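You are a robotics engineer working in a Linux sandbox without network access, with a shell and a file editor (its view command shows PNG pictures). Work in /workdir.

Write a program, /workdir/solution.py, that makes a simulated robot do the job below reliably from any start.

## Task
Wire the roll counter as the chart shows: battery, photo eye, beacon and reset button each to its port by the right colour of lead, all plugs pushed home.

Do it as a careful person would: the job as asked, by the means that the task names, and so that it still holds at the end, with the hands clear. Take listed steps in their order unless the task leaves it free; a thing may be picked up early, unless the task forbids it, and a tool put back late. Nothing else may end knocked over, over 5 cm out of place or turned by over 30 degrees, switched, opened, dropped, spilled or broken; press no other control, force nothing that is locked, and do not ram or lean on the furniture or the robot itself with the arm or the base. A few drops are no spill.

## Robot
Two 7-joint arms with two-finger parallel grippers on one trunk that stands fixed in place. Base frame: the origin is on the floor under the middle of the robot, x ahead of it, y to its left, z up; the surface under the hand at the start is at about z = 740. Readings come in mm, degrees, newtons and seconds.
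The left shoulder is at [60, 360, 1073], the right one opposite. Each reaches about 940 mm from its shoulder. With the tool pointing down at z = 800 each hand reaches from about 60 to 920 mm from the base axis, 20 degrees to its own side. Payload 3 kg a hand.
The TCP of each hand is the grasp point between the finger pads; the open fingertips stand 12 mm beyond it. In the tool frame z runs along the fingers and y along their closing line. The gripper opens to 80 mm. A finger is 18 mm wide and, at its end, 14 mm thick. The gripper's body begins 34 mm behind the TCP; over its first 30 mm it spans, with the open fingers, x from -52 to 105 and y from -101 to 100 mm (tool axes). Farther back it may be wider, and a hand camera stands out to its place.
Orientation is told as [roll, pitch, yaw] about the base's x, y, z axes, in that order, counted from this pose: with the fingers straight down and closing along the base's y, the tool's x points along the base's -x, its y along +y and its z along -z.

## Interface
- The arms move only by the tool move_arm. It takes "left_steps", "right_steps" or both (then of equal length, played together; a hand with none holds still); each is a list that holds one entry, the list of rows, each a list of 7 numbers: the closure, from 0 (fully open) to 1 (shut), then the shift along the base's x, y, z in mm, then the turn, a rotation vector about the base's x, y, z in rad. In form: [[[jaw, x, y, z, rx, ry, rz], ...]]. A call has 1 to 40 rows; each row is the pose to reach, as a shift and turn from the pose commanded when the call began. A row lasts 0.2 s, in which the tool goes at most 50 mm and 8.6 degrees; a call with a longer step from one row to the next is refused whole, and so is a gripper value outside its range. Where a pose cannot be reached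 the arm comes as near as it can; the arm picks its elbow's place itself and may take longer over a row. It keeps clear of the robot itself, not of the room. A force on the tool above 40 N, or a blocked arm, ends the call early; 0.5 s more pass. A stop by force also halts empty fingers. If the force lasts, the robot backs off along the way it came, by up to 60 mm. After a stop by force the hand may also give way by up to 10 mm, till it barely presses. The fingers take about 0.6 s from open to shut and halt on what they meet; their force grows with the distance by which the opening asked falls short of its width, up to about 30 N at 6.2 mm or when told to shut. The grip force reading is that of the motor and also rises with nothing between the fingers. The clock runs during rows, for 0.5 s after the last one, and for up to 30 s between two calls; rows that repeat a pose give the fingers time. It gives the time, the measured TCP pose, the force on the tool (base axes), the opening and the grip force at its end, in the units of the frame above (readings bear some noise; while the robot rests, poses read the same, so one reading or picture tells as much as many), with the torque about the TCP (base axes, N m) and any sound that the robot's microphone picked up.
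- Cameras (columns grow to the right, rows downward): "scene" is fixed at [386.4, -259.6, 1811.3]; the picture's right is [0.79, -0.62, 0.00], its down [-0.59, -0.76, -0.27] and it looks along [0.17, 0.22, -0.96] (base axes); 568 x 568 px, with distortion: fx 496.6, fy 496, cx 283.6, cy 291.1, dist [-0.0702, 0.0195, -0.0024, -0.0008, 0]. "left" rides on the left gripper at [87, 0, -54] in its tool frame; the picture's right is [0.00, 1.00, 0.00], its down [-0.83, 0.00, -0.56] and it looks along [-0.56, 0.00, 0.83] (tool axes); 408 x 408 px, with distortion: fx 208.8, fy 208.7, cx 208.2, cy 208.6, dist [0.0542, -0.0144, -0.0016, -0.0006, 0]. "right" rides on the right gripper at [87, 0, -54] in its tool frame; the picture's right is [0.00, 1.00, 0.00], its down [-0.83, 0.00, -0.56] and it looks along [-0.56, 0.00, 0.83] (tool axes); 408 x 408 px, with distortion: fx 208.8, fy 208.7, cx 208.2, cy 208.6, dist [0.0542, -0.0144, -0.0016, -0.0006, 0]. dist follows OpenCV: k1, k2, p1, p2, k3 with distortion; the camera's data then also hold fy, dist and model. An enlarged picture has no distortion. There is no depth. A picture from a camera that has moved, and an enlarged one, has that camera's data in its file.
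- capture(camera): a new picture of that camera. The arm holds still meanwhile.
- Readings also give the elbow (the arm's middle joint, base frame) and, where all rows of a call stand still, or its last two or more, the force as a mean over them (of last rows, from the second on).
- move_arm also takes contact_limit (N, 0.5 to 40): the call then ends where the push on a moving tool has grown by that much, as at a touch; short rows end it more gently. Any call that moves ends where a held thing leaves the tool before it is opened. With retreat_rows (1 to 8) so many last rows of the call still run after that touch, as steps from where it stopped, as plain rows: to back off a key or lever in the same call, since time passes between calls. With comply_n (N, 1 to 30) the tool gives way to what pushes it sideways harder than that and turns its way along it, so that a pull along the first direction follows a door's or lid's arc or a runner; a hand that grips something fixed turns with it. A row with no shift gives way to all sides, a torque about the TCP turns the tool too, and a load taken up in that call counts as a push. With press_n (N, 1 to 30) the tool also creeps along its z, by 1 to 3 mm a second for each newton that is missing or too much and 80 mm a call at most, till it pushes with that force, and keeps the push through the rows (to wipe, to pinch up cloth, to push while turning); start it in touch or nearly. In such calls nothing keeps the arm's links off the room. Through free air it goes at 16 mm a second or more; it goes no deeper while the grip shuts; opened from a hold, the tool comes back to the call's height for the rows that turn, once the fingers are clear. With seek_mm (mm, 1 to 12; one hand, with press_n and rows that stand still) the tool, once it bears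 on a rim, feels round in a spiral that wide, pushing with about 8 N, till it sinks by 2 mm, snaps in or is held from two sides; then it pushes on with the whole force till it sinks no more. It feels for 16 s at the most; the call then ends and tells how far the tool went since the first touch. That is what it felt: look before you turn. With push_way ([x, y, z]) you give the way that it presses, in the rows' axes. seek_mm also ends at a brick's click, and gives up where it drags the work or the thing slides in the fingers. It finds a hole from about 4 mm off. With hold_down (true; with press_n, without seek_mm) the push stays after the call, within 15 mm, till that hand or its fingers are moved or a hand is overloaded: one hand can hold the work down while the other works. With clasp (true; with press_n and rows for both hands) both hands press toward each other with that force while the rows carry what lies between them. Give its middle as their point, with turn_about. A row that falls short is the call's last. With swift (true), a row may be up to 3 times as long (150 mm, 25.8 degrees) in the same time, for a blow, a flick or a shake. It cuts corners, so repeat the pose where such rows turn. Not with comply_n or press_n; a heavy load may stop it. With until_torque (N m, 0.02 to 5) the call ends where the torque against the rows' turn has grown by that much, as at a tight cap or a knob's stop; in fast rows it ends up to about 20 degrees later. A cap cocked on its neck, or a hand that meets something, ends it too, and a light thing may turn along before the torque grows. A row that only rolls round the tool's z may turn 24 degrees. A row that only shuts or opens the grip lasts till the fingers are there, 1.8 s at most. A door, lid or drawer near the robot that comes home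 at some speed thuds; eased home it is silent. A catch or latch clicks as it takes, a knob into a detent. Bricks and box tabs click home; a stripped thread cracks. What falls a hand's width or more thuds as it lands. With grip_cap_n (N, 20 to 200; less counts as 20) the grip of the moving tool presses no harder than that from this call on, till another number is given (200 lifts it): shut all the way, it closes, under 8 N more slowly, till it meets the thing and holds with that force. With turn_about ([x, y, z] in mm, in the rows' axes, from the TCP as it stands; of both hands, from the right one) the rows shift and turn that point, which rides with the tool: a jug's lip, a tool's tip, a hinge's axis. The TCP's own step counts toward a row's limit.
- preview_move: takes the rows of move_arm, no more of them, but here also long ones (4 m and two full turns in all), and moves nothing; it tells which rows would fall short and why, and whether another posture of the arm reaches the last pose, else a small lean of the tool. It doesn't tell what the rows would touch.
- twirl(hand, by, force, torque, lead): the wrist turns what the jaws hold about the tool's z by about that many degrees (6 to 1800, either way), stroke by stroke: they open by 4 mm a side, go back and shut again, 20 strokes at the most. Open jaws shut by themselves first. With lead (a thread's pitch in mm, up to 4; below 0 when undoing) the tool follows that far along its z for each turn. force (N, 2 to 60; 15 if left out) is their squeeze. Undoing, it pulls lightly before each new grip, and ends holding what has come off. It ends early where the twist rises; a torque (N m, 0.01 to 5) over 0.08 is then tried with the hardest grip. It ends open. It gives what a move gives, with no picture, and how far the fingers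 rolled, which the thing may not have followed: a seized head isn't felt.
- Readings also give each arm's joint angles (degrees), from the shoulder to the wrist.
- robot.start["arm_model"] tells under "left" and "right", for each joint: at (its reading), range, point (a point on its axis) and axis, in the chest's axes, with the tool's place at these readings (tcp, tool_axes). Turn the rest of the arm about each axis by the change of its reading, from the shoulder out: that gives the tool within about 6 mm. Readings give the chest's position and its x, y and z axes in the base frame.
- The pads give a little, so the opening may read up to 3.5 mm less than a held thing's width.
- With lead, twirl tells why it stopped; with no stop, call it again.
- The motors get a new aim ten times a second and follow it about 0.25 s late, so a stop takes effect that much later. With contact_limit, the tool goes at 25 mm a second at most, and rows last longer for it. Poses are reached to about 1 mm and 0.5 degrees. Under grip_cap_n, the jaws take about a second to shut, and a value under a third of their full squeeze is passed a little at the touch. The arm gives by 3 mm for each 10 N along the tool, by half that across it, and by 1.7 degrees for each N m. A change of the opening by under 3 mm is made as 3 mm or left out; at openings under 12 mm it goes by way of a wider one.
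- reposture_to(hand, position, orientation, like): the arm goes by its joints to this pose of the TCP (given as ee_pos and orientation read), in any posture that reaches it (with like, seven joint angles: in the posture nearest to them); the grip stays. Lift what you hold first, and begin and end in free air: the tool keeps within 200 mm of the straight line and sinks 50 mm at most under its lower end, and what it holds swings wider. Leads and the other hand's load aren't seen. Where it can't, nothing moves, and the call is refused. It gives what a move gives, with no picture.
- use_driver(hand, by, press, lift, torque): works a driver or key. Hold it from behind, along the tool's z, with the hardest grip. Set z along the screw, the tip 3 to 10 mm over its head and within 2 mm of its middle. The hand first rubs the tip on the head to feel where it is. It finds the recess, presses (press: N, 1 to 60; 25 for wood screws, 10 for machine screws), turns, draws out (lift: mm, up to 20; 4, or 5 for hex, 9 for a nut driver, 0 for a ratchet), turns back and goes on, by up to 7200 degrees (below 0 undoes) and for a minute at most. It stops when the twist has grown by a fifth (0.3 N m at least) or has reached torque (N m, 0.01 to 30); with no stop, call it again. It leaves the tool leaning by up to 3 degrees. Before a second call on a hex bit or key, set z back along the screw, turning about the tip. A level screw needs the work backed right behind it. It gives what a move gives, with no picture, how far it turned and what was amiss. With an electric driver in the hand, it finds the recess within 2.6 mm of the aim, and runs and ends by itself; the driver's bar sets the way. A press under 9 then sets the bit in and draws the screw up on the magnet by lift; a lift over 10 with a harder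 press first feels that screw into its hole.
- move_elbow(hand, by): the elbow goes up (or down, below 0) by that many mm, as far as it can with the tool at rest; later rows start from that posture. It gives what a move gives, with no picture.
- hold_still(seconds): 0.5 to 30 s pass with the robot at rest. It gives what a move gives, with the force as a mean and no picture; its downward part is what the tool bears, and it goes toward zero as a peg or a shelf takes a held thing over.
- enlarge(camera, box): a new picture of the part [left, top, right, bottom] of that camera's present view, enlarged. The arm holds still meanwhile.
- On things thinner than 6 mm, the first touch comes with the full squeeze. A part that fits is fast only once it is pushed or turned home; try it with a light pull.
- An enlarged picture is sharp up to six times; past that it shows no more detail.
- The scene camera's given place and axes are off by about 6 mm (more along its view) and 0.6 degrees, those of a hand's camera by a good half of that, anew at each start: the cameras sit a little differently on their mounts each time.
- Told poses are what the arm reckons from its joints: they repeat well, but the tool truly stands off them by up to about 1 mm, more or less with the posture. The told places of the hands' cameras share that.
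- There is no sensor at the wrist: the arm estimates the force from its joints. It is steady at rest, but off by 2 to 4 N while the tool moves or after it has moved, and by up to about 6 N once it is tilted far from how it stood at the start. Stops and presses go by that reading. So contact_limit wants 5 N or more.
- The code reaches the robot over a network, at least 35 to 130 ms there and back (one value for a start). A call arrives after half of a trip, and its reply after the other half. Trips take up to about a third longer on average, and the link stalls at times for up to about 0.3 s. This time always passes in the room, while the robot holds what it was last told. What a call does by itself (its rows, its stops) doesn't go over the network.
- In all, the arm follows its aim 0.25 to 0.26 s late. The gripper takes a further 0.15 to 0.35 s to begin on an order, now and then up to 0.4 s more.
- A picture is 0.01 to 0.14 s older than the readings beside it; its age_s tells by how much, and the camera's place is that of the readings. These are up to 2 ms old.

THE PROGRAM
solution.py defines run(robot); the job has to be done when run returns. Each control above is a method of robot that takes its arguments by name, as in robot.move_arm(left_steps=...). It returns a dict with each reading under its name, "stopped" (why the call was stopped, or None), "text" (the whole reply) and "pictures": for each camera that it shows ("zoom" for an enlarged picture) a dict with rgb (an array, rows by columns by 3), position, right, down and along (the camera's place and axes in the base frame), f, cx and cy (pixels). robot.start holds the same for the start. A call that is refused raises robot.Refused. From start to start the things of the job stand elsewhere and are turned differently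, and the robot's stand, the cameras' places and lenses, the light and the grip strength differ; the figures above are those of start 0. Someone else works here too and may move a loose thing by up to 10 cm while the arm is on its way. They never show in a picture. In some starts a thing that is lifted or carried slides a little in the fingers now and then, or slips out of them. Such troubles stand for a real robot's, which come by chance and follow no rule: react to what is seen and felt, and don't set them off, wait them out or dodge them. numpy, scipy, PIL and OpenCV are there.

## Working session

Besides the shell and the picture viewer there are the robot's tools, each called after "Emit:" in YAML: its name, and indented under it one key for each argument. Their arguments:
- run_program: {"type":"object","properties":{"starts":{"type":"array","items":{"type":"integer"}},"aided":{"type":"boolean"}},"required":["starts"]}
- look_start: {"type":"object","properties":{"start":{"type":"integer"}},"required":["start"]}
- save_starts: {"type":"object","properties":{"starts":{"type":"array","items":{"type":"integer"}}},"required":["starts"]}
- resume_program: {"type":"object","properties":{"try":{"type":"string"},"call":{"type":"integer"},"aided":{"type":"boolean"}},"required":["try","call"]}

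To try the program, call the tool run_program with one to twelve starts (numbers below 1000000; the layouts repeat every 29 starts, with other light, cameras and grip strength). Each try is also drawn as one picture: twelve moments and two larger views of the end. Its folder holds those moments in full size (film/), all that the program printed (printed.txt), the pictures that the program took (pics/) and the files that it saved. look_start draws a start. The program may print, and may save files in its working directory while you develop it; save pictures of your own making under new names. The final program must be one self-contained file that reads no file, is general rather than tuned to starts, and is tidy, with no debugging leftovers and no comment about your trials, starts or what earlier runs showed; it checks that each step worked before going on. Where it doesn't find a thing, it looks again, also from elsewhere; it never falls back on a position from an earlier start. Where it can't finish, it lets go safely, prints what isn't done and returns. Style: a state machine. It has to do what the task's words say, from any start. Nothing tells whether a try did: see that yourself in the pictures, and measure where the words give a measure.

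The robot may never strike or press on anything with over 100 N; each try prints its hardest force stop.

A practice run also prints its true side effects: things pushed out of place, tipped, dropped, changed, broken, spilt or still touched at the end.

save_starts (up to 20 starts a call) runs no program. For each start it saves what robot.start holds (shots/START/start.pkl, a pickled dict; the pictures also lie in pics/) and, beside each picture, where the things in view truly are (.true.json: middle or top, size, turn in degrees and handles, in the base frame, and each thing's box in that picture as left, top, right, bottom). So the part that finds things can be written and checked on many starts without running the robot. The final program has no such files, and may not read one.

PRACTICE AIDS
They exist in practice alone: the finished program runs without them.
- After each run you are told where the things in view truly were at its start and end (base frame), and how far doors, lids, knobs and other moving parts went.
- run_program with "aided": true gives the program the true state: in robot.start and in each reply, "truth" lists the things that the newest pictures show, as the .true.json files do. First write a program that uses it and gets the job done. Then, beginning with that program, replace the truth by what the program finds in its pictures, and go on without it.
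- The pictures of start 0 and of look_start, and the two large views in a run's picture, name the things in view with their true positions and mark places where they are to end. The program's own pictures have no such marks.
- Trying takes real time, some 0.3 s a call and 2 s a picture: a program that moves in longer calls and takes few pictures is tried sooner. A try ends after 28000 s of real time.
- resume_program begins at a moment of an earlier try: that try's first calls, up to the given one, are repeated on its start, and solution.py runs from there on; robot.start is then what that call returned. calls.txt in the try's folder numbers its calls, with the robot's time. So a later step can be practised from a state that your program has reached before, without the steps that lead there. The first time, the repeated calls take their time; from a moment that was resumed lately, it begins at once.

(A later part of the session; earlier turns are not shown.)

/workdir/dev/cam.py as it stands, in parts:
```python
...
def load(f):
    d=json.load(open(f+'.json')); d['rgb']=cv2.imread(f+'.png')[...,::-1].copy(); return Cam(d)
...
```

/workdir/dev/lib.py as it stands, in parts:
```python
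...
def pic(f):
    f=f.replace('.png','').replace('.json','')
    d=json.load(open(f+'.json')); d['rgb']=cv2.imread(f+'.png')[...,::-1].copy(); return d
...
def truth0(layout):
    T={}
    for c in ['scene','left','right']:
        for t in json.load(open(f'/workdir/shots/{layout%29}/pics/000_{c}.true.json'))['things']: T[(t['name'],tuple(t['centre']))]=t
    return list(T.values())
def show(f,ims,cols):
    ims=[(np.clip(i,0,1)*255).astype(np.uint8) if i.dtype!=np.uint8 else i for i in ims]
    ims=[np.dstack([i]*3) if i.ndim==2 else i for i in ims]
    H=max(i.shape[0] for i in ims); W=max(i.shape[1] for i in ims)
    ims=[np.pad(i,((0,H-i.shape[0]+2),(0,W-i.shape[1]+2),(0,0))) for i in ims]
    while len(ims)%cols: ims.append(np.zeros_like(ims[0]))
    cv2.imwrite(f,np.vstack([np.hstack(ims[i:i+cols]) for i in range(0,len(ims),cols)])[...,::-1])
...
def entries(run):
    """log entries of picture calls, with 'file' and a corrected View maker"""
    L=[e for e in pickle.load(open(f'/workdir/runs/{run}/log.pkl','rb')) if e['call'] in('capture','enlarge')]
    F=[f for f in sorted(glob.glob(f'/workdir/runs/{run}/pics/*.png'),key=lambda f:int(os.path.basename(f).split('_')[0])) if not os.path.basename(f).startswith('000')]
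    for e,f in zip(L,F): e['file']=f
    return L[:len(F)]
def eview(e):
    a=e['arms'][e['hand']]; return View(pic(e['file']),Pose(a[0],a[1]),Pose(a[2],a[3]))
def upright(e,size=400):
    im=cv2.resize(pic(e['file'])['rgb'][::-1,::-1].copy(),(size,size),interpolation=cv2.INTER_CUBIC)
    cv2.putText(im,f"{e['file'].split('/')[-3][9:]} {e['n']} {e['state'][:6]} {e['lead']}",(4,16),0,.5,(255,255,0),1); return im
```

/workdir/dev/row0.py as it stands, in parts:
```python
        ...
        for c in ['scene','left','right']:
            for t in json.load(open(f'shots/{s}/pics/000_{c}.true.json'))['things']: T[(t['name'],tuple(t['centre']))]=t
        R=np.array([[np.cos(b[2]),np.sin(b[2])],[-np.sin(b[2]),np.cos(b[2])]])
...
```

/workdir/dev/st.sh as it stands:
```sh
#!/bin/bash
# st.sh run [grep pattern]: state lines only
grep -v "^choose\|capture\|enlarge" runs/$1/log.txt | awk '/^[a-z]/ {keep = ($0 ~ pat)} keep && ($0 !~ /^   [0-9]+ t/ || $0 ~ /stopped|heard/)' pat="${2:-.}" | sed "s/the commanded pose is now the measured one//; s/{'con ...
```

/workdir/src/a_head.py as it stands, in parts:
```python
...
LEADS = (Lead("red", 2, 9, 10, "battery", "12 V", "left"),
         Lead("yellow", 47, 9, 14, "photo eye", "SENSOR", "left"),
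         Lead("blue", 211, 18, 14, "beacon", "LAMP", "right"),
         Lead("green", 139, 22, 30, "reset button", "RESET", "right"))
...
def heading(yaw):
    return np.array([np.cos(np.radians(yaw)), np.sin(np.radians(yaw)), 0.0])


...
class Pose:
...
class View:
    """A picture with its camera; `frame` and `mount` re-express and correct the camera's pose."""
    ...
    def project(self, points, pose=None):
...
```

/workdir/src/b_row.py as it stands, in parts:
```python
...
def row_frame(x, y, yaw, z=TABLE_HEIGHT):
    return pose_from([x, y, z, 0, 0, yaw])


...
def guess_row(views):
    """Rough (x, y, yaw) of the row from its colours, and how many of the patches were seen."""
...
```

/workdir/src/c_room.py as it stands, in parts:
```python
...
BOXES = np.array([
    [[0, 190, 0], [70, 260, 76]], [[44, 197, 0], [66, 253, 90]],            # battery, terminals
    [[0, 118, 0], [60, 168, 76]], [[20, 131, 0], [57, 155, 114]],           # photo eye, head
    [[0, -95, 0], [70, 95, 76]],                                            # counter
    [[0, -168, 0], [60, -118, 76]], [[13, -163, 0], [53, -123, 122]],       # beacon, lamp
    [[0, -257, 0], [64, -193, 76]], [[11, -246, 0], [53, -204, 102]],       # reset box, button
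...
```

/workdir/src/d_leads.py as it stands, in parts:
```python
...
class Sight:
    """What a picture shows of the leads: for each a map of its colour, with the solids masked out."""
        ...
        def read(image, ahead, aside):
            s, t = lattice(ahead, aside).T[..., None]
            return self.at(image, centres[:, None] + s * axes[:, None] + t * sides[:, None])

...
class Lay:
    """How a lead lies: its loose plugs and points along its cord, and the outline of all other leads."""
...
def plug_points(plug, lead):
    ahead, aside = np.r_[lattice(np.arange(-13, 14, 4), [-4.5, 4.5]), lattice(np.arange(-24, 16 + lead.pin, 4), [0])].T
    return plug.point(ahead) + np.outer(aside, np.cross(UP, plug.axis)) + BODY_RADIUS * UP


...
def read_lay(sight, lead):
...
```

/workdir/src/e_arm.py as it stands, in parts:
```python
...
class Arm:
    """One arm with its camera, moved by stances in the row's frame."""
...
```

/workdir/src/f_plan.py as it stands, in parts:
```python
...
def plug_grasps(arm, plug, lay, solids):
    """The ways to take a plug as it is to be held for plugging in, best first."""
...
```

View /workdir/view/a.png

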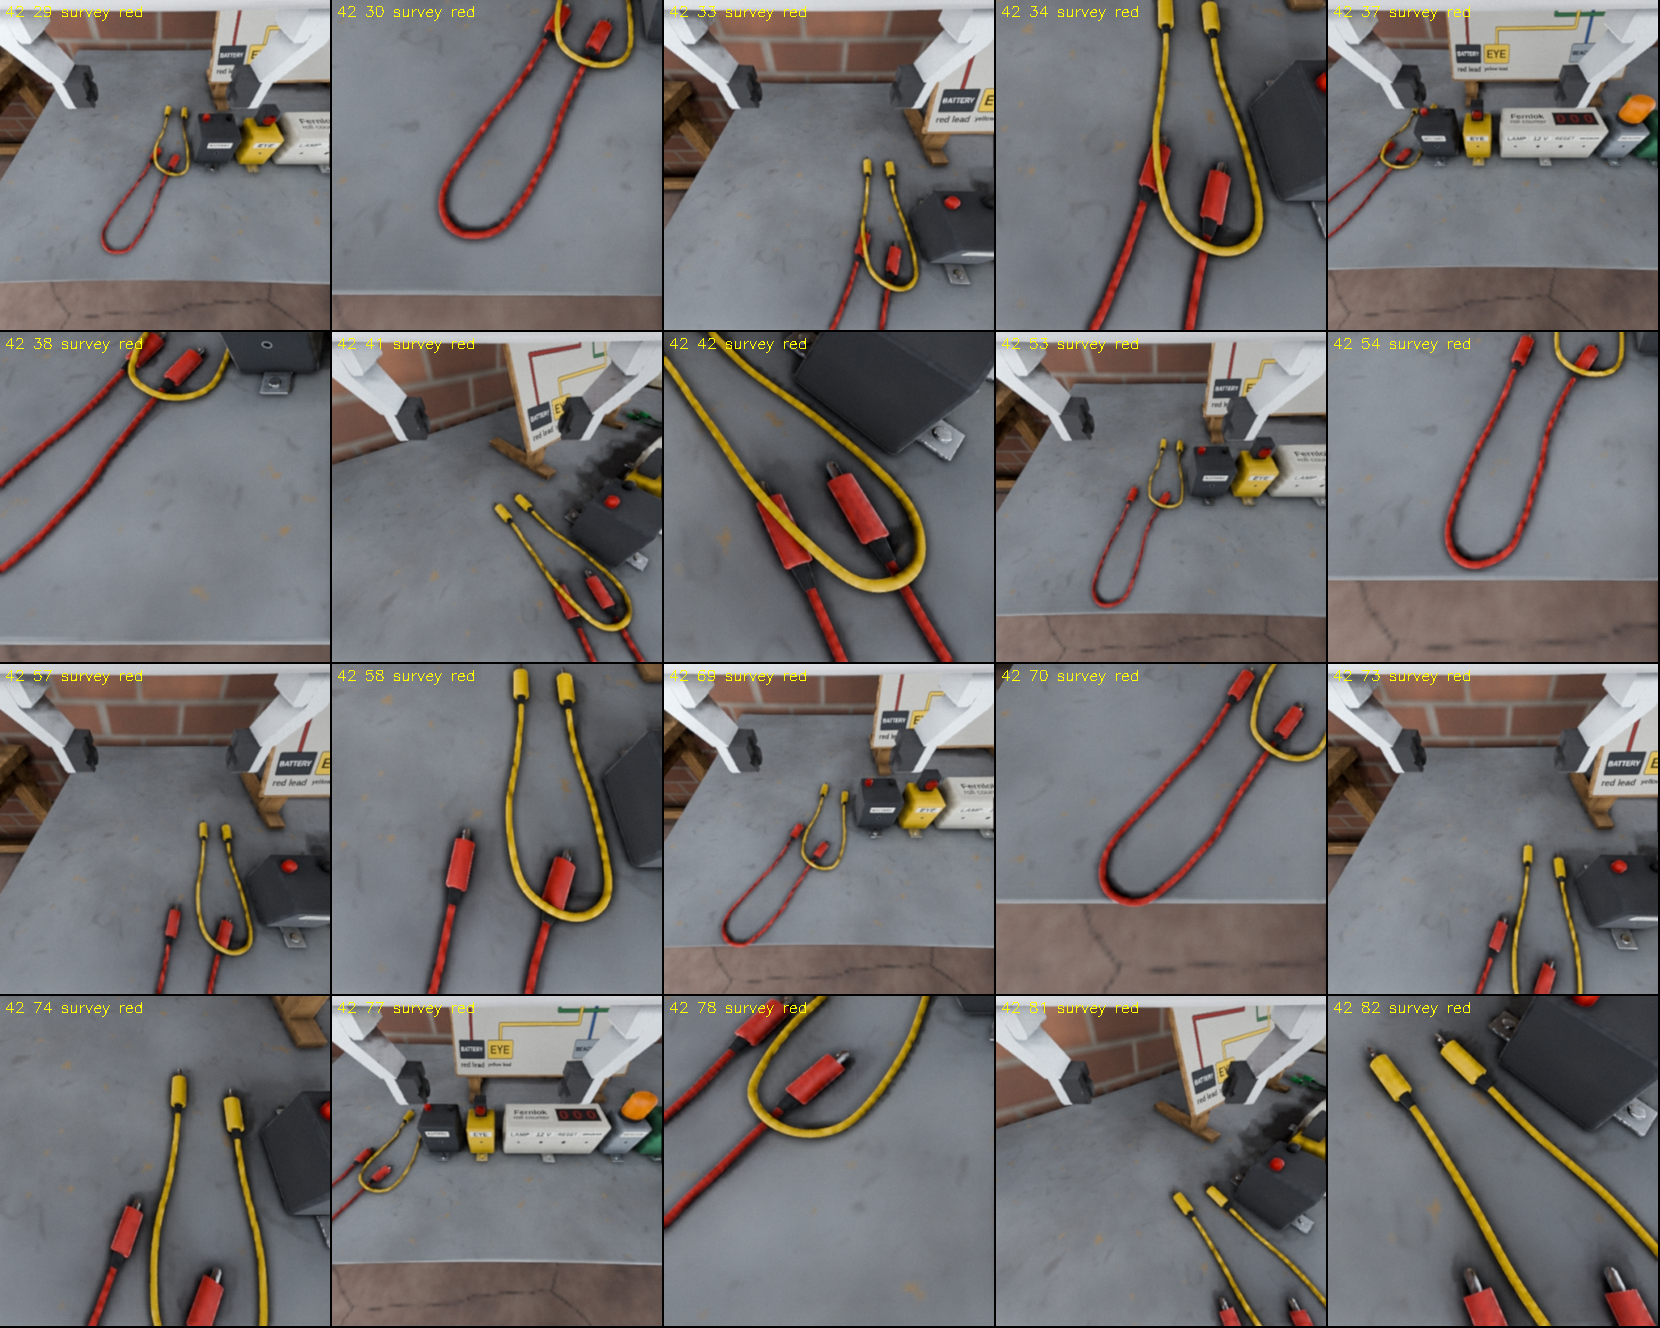

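```bash
cd /workdir && dev/st.sh 010_start40 "blue" 140 | grep -v "^survey\|^insert\|inhand" | head -40; echo; dev/st.sh 010_start44 "blue|green" 140 | grep -v "^survey\|^insert\|inhand" | head -64
```

```text
shift_lead blue beacon t176.5  (166 -394 7 y12 t90) (175 -437 7 y12 t90)
 seen [164.6 -393.7] y12 [174.1 -436.3] y13 197
 take [22. -418. 13.3 0. 7.6] open 23 thick 5.0
pick blue beacon t196.2  (108 -393 7 y6 t90) (126 -439 7 y4 t90)
 seen [108.1 -392.4] y7 [125.6 -438.3] y4 291
 take [99.3 -393.5 16. 25. 6.5] open 32 thick 14.0
carry blue beacon t204.4  (108 -393 7 y6 t90) (126 -439 7 y4 t90)
 171 t216.0 r 5r [-22.9 -143.3 49.7 23.7 0. ] F [-3.0, -0.4, -1.1] w 12.9 g 28.6 5 : [9.9, 0.1, 0.5] heard: snap
shift_lead blue LAMP t221.2  (-15 -144 40 y0 t90) (-47 -399 7 y-56 t88)
 seen [-47.4 -399.1] y-56 342
 take [-47.4 -399.1 17.8 0. -56.1] open 32 thick 14.0
shift_lead blue LAMP t237.9  (-15 -144 40 y0 t90) (-69 -398 7 y-63 t90)
 seen [-69.2 -397.4] y-63 341
 take [-105.6 -329.6 13.3 0. -52.6] open 23 thick 5.0
 195 t249.6 r 1r [-80.8 -379.2 16.8 -0. -52.6] F [1.1, 1.0, 0.0] w 3.2 g 29.2 CL8 1 : the force on the tool changed by as much as was asked;
shift_lead blue LAMP t258.9  (-15 -144 40 y0 t90) (-43 -397 7 y-58 t90)
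 seen [-43.1 -397.5] y-57 12
 take [-64.7 -362.7 13.3 0. -58.9] open 23 thick 5.0
shift_lead blue LAMP t274.7  (-15 -144 40 y1 t90) (-48 -444 7 y-63 t90)
 seen [-47.4 -443.2] y-64 340
 take [-47.4 -443.2 17.8 0. -63.8] open 32 thick 14.0
shift_lead blue LAMP t292.7  (-15 -144 40 y1 t90) (-86 -391 7 y-66 t90)
 seen [-86.3 -391. ] y-67 331
 take [-86.3 -391. 17.8 0. -66.8] open 32 thick 14.0
shift_lead blue LAMP t310.2  (-15 -144 40 y1 t90) (-51 -426 7 y-67 t88)
 seen [-50.8 -425.9] y-67 336
 take [-50.8 -425.9 17.8 0. -67.2] open 32 thick 14.0
shift_lead blue LAMP t327.6  (-15 -144 40 y1 t90) (-73 -413 7 y-67 t90)
 seen [-72.3 -412.3] y-68 328
 take [-72.3 -412.3 17.8 0. -68.1] open 32 thick 14.0
shift_lead blue LAMP t345.5  (-15 -144 40 y1 t90) (-50 -420 7 y-64 t88)
 seen [-49.5 -419.3] y-65 336
 take [-95. -339. 13.3 0. -45. ] open 23 thick 5.0
 271 t357.1 r 1r [-94.8 -388.8 16.7 -0. -45. ] F [-0.2, 0.4, 0.8] w 3.2 g 28.8 CL8 1 : the force on the tool changed by as much as was asked

pick blue beacon t169.8  (177 -349 6 y-3 t90) (170 -391 6 y-1 t90)
 seen [177.9 -347.7] y-3 [170.4 -390. ] y-0 320
 take [168.4 -348.9 16. 25. -2.9] open 32 thick 14.0
 133 t178.8 r 1r [167.7 -348.9 14.4 25.1 -3.1] F [-2.0, -1.2, -0.1] w 31.8 g 0.1 CL8 1 : the force on the tool passed its limit at 40 N (the
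carry blue beacon t181.8  (177 -348 7 y-3 t91) (170 -391 6 y-1 t90)
 139 t193.5 r 5r [-23.7 -142.6 47.4 23. -0.1] F [-1.2, -0.7, -0.7] w 12.6 g 38.3 5 : [10.6, 0.4, 0.2] heard: snap
shift_lead blue LAMP t198.7  (-15 -143 39 y0 t90) (41 -307 6 y135 t90)
 seen [37.8 -303.5] y-46 295
 take [-93. -245. 13.3 0. 0.2] open 27 thick 5.0
shift_lead blue LAMP t232.0  (-17 -143 39 y0 t91) (-199 -182 -186 y-100 t5)
 seen 225
shift_lead blue LAMP t249.7  (-17 -143 39 y0 t91) (-199 -182 -186 y-100 t5)
 seen 233
shift_lead blue LAMP t269.1  (-17 -143 39 y0 t91) (-199 -182 -186 y-100 t5)
 seen 223
shift_lead blue LAMP t286.4  (-17 -143 39 y0 t91) (-199 -182 -186 y-100 t5)
 seen 227
shift_lead blue LAMP t304.2  (-17 -143 39 y0 t91) (-199 -182 -186 y-100 t5)
 seen 228
shift_lead blue LAMP t319.9  (-17 -143 39 y0 t91) (-199 -182 -186 y-100 t5)
 seen 219
shift_lead blue LAMP t338.6  (-17 -143 39 y0 t91) (-199 -182 -186 y-100 t5)
 seen 226
shift_lead blue LAMP t355.9  (-17 -143 39 y0 t91) (-199 -182 -186 y-100 t5)
 seen 222
shift_lead green reset button t359.3  (-55 -167 6 y-128 t90) (-119 -131 6 y-116 t90)
 seen [-128.2 -149.2] y66 [-67.2 -182.4] y54 308
 take [-128.2 -149.2 17.8 0. 53.4] open 37 thick 14.0
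pick green reset button t376.6  (-50 -170 6 y-145 t90) (-87 -112 6 y-144 t90)
 seen [-103.2 -123.5] y35 [-66.1 -181.3] y34 307
 take [-110.9 -129.5 16. 25. 35.6] open 32 thick 14.0
carry green reset button t386.0  (-50 -170 6 y-145 t90) (-87 -112 6 y-145 t90)
 292 t396.3 r 5r [-23.7 -224.9 48.9 22.6 0.1] F [-3.9, -0.1, -0.6] w 12.9 g 37.9 5 : [19.1, 0.4, -0.3] heard: snap
shift_lead green RESET t401.3  (-32 -167 6 y-134 t90) (5 -225 39 y-180 t90)
 seen [-45.4 -181.3] y48 261
shift_lead green RESET t404.5  (-32 -167 6 y-134 t90) (5 -225 39 y-180 t90)
 seen [-45.4 -181.2] y47 264
shift_lead green RESET t407.7  (-32 -167 6 y-134 t90) (5 -225 39 y-180 t90)
 seen [-45.2 -181.4] y47 272
shift_lead green RESET t411.0  (-32 -167 6 y-134 t90) (5 -225 39 y-180 t90)
 seen [-45.1 -181.1] y48 263
shift_lead green RESET t414.4  (-32 -167 6 y-134 t90) (5 -225 39 y-180 t90)
 seen [-45.6 -181.5] y49 267
shift_lead green RESET t417.7  (-32 -167 6 y-134 t90) (5 -225 39 y-180 t90)
 seen [-45.1 -181.2] y47 265
shift_lead green RESET t421.2  (-32 -167 6 y-134 t90) (5 -225 39 y-180 t90)
 seen [-45.3 -181.6] y48 270
shift_lead green RESET t424.8  (-32 -167 6 y-134 t90) (5 -225 39 y-180 t90)
 seen [-45.4 -181.5] y48 268
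check_plug blue beacon t447.3  (-17 -143 39 y0 t91) (-197 -183 -188 y-97 t5)
 gap blue beacon 1.75
```

```bash
cd /workdir && python3 - <<'EOF'
exec(open('dev/lib.py').read())
E=entries('010_start40'); A=[e for e in E if e['lead']=='blue' and e['call']=='capture' and e['state']=='survey']
E=entries('010_start44'); B=[e for e in E if e['lead'] in('blue',) and e['call']=='capture' and e['state']=='survey']; C=[e for e in E if e['lead'] in('green',) and e['call']=='capture' and e['state']=='survey']
print(len(A),len(B),len(C))
show('view/a.png',[upright(e,330) for e in A[:5]+B[:5]+C[:5]],5)
EOF
```

```text
15 34 10
```

View /workdir/view/a.png

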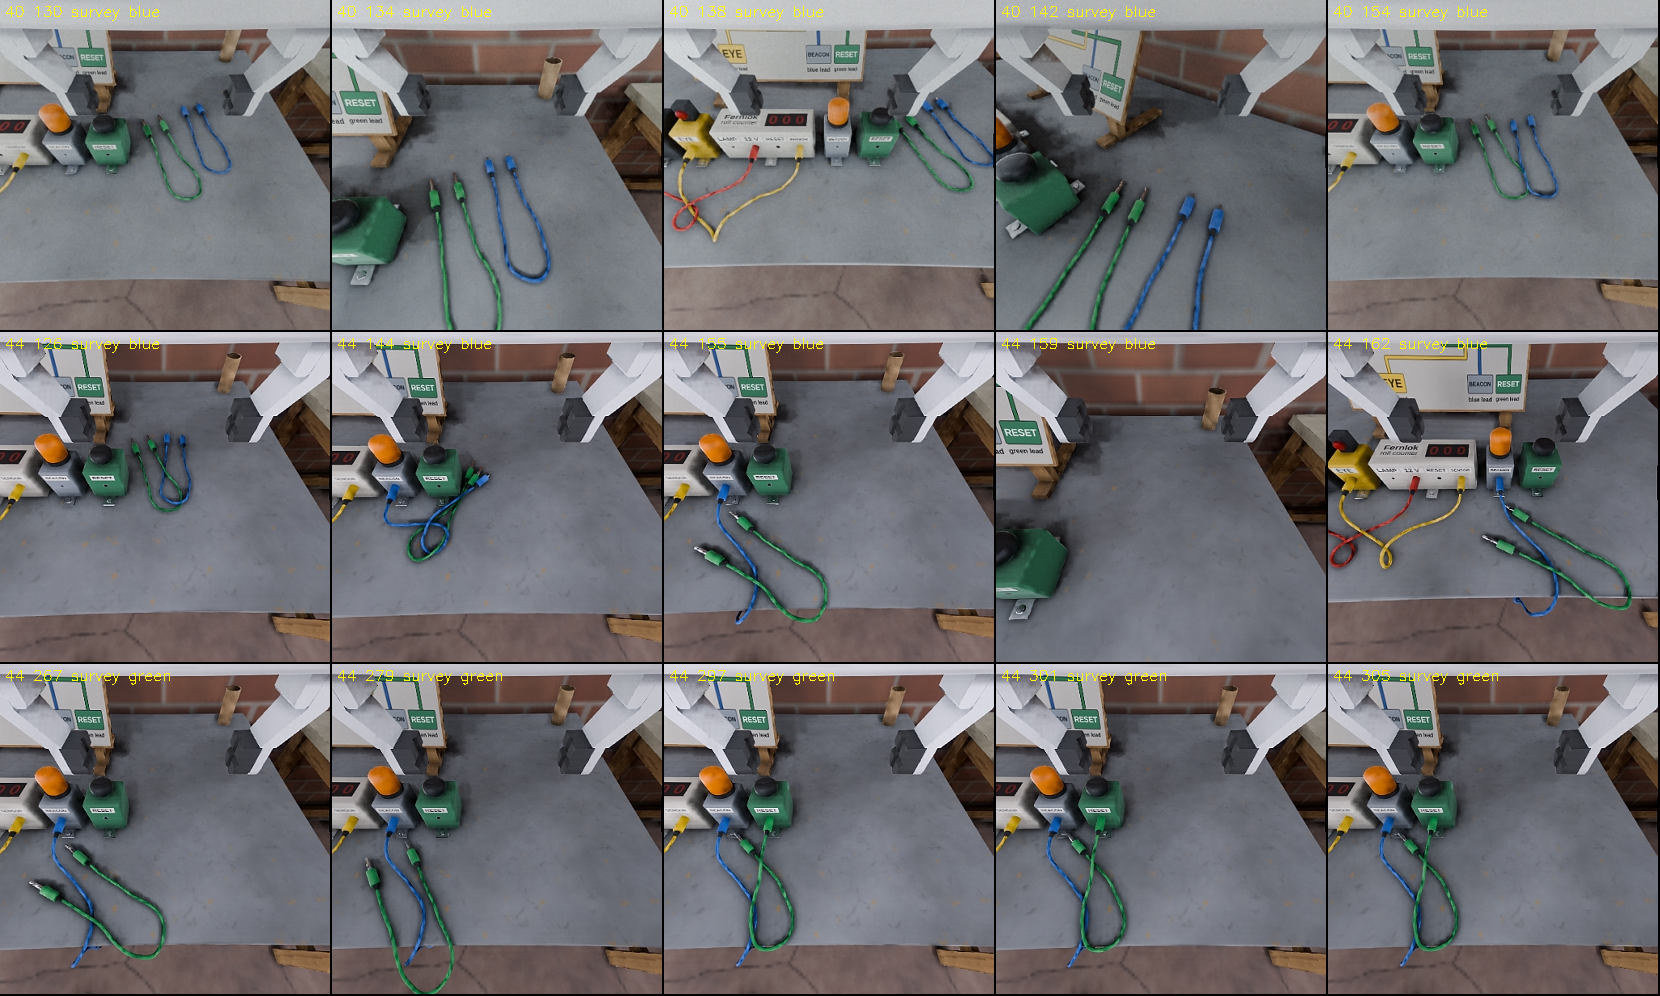

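```bash
cd /workdir && grep -h preview runs/010_*/log.txt | cut -c1-150 | head -8; cat >> dev/lib.py <<'EOF'
class _R:
    start=pickle.load(open('/workdir/shots/0/start.pkl','rb'))
    def preview_move(s,**k): return dict(text='ok')
def earm(e):
    a=e['arms'][e['hand']]; arm=Arm(_R(),e['hand']); arm.frame=Pose(a[0],a[1]); arm.mount=Pose(a[2],a[3]); arm.tool=Pose(a[4],a[5]); return arm
def esolids(e): return np.array([*BOXES,*map(plug_box,e['plugged'])])
def elead(e): return [l for l in LEADS if l.colour==e['lead']][0]
def elay(e): return read_lay(Sight(eview(e),esolids(e)),elead(e))
COL=dict(red=(255,0,0),yellow=(255,255,0),blue=(0,60,255),green=(0,255,0))
def plan_image(lay,side,solids=BOXES,k=.6):
    P=lambda p:(int((330-(p[1]-side*270))*k),int((300-p[0])*k))
    im=np.full((int(560*k),int(680*k),3),90,np.uint8); cv2.rectangle(im,P([-200,-640]),P([420,640]),(130,130,130),-1)
    for lo,hi in solids: cv2.rectangle(im,P(lo),P(hi),(30,30,30),1)
    for q in lay.others: cv2.circle(im,P(q),1,(200,200,200),-1)
    for q in np.concatenate([lay.cord,*[plug_points(p,lay.lead) for p in lay.plugs]]): cv2.circle(im,P(q),1,COL[lay.lead.colour],-1)
    return im,P
EOF
python3 - <<'EOF'
exec(open('dev/lib.py').read())
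E=[e for e in entries('010_start40') if e['lead']=='blue' and e['socket']=='LAMP' and e['state']=='survey']
ims=[]
for e in E[:4]:
    lay=elay(e); arm=earm(e)
    ims+=[upright(e,336),plan_image(lay,-1,esolids(e))[0]]
    for p in lay.plugs: print(e['n'],p.centre,p.yaw,len(plug_grasps(arm,p,lay,esolids(e))),len(plug_grasps(arm,p,Lay(lay.lead,lay.plugs,lay.cord,np.zeros((0,3))),esolids(e))))
show('view/a.png',ims,4)
EOF
```

```text
176 [ -47.82 -398.94    7.  ] -56.31240188511343 0 5
177 [ -47.4  -399.11    7.  ] -56.081643164687144 0 5
188 [ -69.56 -397.36    7.  ] -63.524186664734586 0 5
189 [ -69.21 -397.4     7.  ] -62.63407849922381 0 5
```

View /workdir/view/a.png

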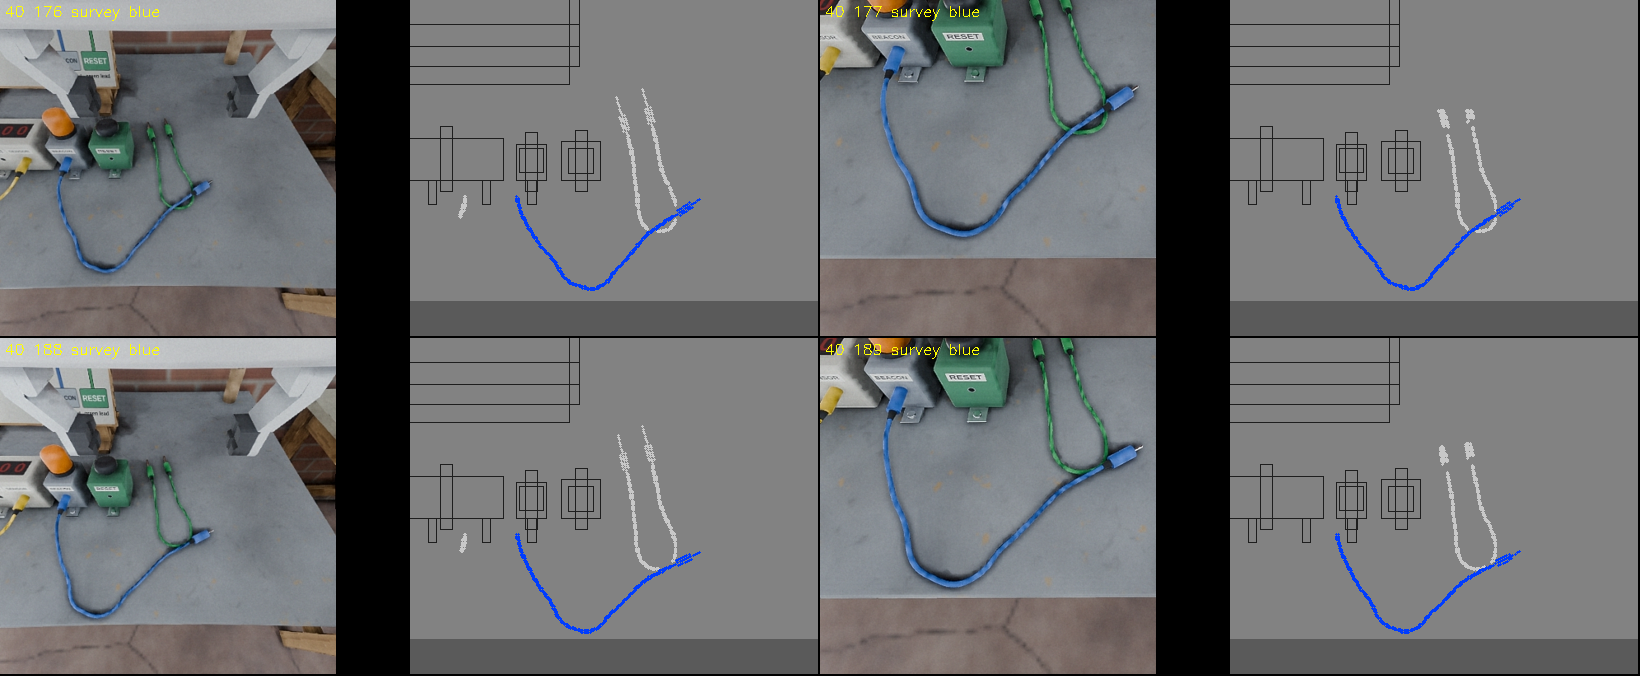

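```bash
cd /workdir && cat > dev/shifts.py <<'EOF'
import re,sys,glob
for run in sorted(glob.glob(f'runs/{sys.argv[1]}*')):
    L=open(run+'/log.txt').read().split('\n')
    idx=[i for i,l in enumerate(L) if re.match('[a-z]',l)]
    for a,b in zip(idx,idx[1:]):
        if not L[a].startswith('shift_lead'): continue
        body=L[a:b]; tk=[l for l in body if l.startswith('   take')]
        if not tk: continue
        f=lambda l:' '.join('%.0f'%float(x) for x in re.search(r'\[(.*?)\]',l).group(1).split()[:2]+re.search(r'\[(.*?)\]',l).group(1).split()[4:])
        mv=[l for l in body if re.match(r'   \d+ t',l)]
        held=any(1<float(re.search(r' w ([\d.]+)',l).group(1))<16 for l in mv)
        nx=[L[i] for i in idx if i>b][:2]; tr=lambda l:''.join('(%s %s %s%s)'%(x,y,w,'' if int(z)<9 and int(z)>0 else ' z'+z) for x,y,z,w in re.findall(r'\((-?\d+) (-?\d+) (-?\d+) y(-?\d+)',l) if not 36<int(z)<43)
        print(run[-2:],L[a].split()[1][:3],'A' if L[a].split()[2] in('12','LAMP','SENSOR','RESET') else '-','plug' if '14.0' in tk[0][-6:] else 'cord',tr(L[a]),'|',f(tk[0]),'>',f(mv[-1]) if held else 'MISS','|',tr(nx[0]),nx[1].split()[0][:5] if len(nx)>1 else '')
EOF
python3 dev/shifts.py 010
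```

```text
29 red - cord (139 299 5)(143 255 5) | -33 325 2 > -188 476 -17 | (-53 365 -30)(-70 338 -21) pick
29 red - cord (-53 365 -29)(-70 338 -21) | -107 355 -33 > -82 330 -33 | (-53 365 -29)(-50 314 -19) pick
29 yel A plug (-46 332 41) | -41 337 67 > -41 387 47 | (-46 379 53) pick
29 gre A cord (-1 -326 -20) | -49 -309 12 > -99 -359 12 | (-63 -381 -52) pick
32 blu A cord (87 -382 -26) | 23 -345 -53 > 23 -395 -53 | (8 -378 -41) shift
32 blu A plug (8 -378 -41) | 8 -377 -42 > -16 -403 -22 | (-15 -399 -48) pick
35 red - cord (206 292 21)(221 252 21) | 155 283 -20 > 130 358 -20 | (189 356 14)(239 260 -4) shift
35 red - cord (189 356 14)(239 260 -4) | 65 321 -70 > -158 580 -110 | (-38 535 -22 z9)(-18 449 -33) shift
35 red - plug (-38 535 -22 z9)(-18 449 -33) | -35 537 -28 > 14 514 -28 | (11 513 -27)(-18 450 -35) pick
35 red A plug (-27 434 -146) | -24 436 34 > 25 436 34 | (22 432 -143) pick
35 yel - cord (-63 589 79)(-47 590 86) | -44 416 69 > -38 335 69 | (-78 504 87)(-21 507 87) pick
35 yel A cord (-91 248 71) | -110 186 46 > -110 311 46 | (-81 293 63) pick
35 blu A plug (-65 -405 -50) | -66 -404 -50 > -40 -430 -30 | (-55 -417 -57) pick
35 gre - cord (98 -333 -6)(95 -376 -3) | -92 -353 -56 > -187 -405 -44 | (-23 -326 10)(-3 -410 4) pick
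40 red - cord (18 348 1)(19 304 1) | -44 303 0 > -120 253 -0 | (-29 336 7)(-54 249 -4) pick
40 blu - cord (166 -394 12)(175 -437 12) | 22 -418 8 > -38 -405 3 | (108 -393 6)(126 -439 4) pick
40 blu A plug (-47 -399 -56) | -47 -399 -56 > -48 -449 -56 | (-69 -398 -63) shift
40 blu A cord (-69 -398 -63) | -106 -330 -53 > -81 -379 -53 | (-43 -397 -58) shift
40 blu A cord (-43 -397 -58) | -65 -363 -59 > -64 -412 -59 | (-48 -444 -63) shift
40 blu A plug (-48 -444 -63) | -47 -443 -64 > -48 -494 -64 | (-86 -391 -66) shift
40 blu A plug (-86 -391 -66) | -86 -391 -67 > -36 -465 -47 | (-51 -426 -67) shift
40 blu A plug (-51 -426 -67) | -51 -426 -67 > -51 -476 -67 | (-73 -413 -67) shift
40 blu A plug (-73 -413 -67) | -72 -412 -68 > -47 -462 -68 | (-50 -420 -64) shift
40 blu A cord (-50 -420 -64) | -95 -339 -45 > -95 -389 -45 | (100 -293 14)(117 -352 16) shift
40 gre - cord (100 -293 14)(117 -352 16) | -65 -331 29 > -188 -370 36 | (-31 -310 21)(-2 -379 16) pick
41 red A cord (-45 285 44) | -74 254 27 > -75 380 27 | (-63 345 58) pick
41 yel A plug (-52 333 42) | -46 337 68 > -47 387 48 | (-51 380 54) pick
41 blu A plug (-64 -341 -47) | -65 -341 -74 > -40 -391 -54 | (-40 -390 -56) pick
41 gre - cord (126 -256 -29)(105 -295 -29) | -66 -285 67 > -188 -440 99 | (-43 -315 -1)(-28 -382 -1) pick
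42 red - cord (20 347 -26)(1 307 -26) | -17 361 -41 > -67 412 -41 | (1 385 -15)(-11 319 -30) shift
42 red - plug (1 385 -15)(-11 319 -30) | -10 316 -31 > -60 341 -31 | (-12 391 -24)(-55 340 -33) shift
42 red - plug (-12 391 -24)(-55 340 -33) | -54 338 -34 > -29 338 -14 | (-12 391 -25)(-30 339 -20) pick
42 yel - cord (35 314 31)(57 291 22) | -61 245 23 > MISS | (33 317 31)(47 297 30) shift
42 yel - cord (33 317 31)(47 297 30) | -118 235 44 > -188 404 -8 | (-31 334 -22)(-75 284 -30) pick
42 yel A cord (-37 330 38) | -85 293 6 > -85 368 6 | (-53 388 58) pick
42 gre - cord (185 -258 -26)(166 -298 -26) | -9 -294 95 > -188 -439 119 | (-30 -320 -1)(-24 -372 -2) pick
43 red - cord (-16 354 22)(1 313 22) | -45 292 8 > -94 293 8 | (-26 350 2)(-44 299 5) pick
43 yel - cord (157 324 -25)(139 284 -25) | -5 417 36 > -129 474 42 | (47 409 -18)(15 347 -23) pick
43 yel A plug (-39 336 44) | -39 336 70 > -39 412 70 | (-40 402 66) pick
43 blu - plug (16 -393 -29)(-6 -431 -29) | 16 -393 -29 > 66 -468 -29 | (67 -467 -37)(36 -496 -40) pick
44 yel - cord (172 404 36)(198 369 36) | 23 296 -79 > -189 441 -125 | (-6 415 -7)(-16 358 -13) pick
44 blu A cord (41 -307 135) | -93 -245 0 > -184 -262 19 | (-97 -213 171 z24) shift
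44 gre - plug (-55 -167 -128)(-119 -131 -116) | -128 -149 53 > -104 -125 33 | (-50 -170 -145)(-87 -112 -144) pick
```

```bash
cd /workdir && python3 - <<'EOF'
exec(open('dev/lib.py').read())
ims=[]
for s in range(29):
    T=truth0(s)
    c=[t for t in T if 'counter' in t['name']]
    rough,_=guess_row([View(pic(f'shots/{s}/pics/000_{c}')) for c in ('scene','left','right')])
    o=np.array([760 if rough[0]>735 else 710,50*round(rough[1]/50),740])
    k=.3; P=lambda p:(int((640-p[1])*k),int((290-p[0])*k))
    im=np.full((int(500*k),int(1280*k),3),110,np.uint8)
    for lo,hi in BOXES: cv2.rectangle(im,P(lo),P(hi),(30,30,30),1)
    z=''
    for L in LEADS:
        pl=[t for t in T if t['name']==L.colour+' plug']
        z+=' '+''.join('%d'%(t['centre'][2]-740) for t in T if t['name']==L.colour+' lead')
        if len(pl)!=2: z+='?'; 
        if not pl: continue
        ax=heading(pl[0]['yaw']+90); C=[np.array(t['centre'])-o+ax*(5-L.pin/2) for t in pl]
        for q in C: cv2.line(im,P(q-15*ax),P(q+15*ax),COL[L.colour],4); cv2.line(im,P(q-15*ax),P(q-190*ax),COL[L.colour],1)
        if len(C)==2: cv2.polylines(im,[np.array([P(C[0]-190*ax),P((C[0]+C[1])/2-212*ax),P(C[1]-190*ax)])],False,COL[L.colour],1)
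    cv2.putText(im,f'{s}:{z}',(130,140),0,.5,(255,255,255),1); ims.append(im)
show('view/a.png',ims,4)
EOF
```

```text
(no output)
```

View /workdir/view/a.png

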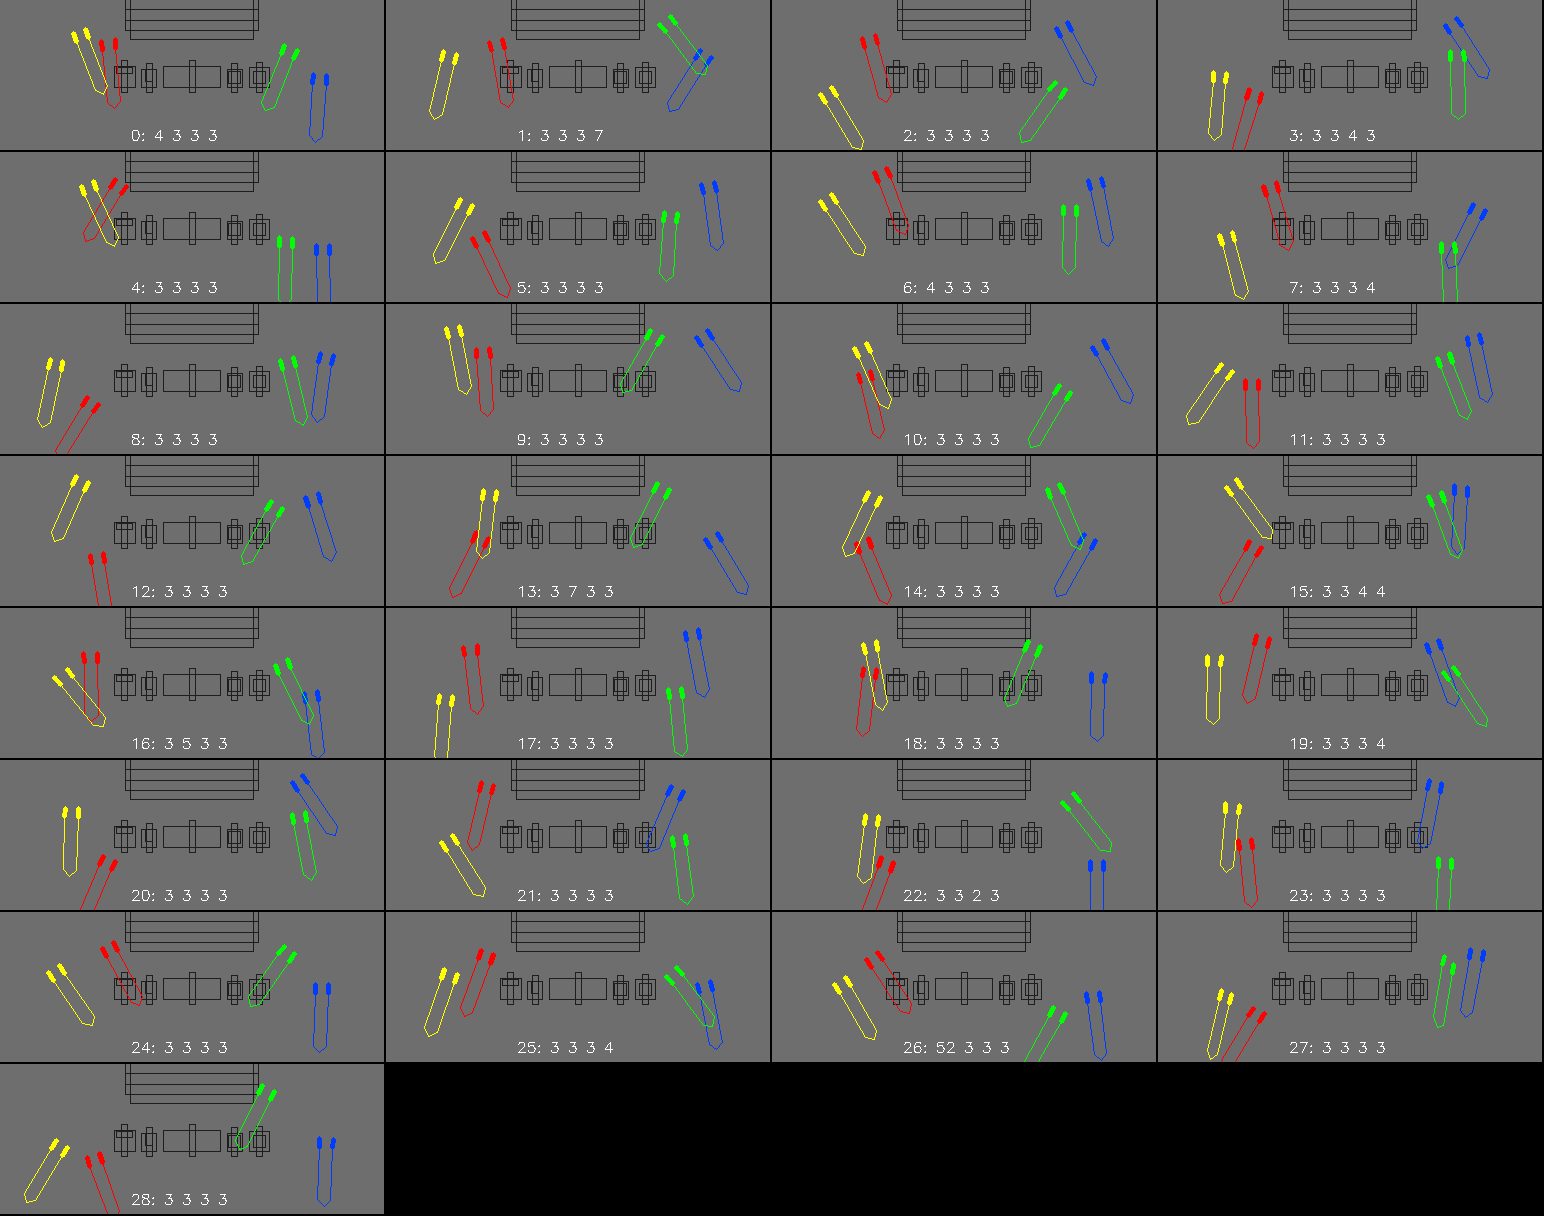

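```bash
cd /workdir && python3 - <<'EOF'
exec(open('dev/lib.py').read())
ims=[]
for s,side in ((26,1),(24,1),(7,1),(18,1),(18,-1),(28,-1),(9,-1),(24,-1),(22,-1),(22,1)):
    rough,_=guess_row([View(pic(f'shots/{s}/pics/000_{c}')) for c in ('scene','left','right')])
    best=None
    v=View(pic(f'shots/{s}/pics/000_scene'),row_frame(*rough))
    c=v.project([60,side*270,20]); im=cv2.getRectSubPix((v.rgb*255).astype(np.uint8),(170,170),tuple(map(float,c)))
    im=cv2.resize(im,(320,320),interpolation=cv2.INTER_CUBIC); cv2.putText(im,str(s),(5,20),0,.7,(255,255,0),2); ims.append(im)
show('view/a.png',ims,5)
print([t for t in truth0(26) if 'red' in t['name']])
EOF
```

```text
[{'name': 'red lead', 'centre': [768.0, 200.0, 792.0], 'corners': [[717.0, 211.0, 823.0], [763.0, 163.0, 846.0], [834.0, 216.0, 747.0], [810.0, 253.0, 747.0]], 'top_z': 852.0, 'box': [369, 226, 416, 254]}, {'name': 'red plug', 'centre': [829.0, 266.0, 747.0], 'size': [14.0, 14.0, 50.0], 'yaw': -57.0, 'tilt': 90, 'foot_top_z': [740.0, 754.0]}, {'name': 'red plug', 'centre': [853.0, 229.0, 747.0], 'size': [14.0, 14.0, 50.0], 'yaw': -57.0, 'tilt': 90, 'foot_top_z': [740.0, 754.0], 'box': [365, 248, 374, 256]}]
```

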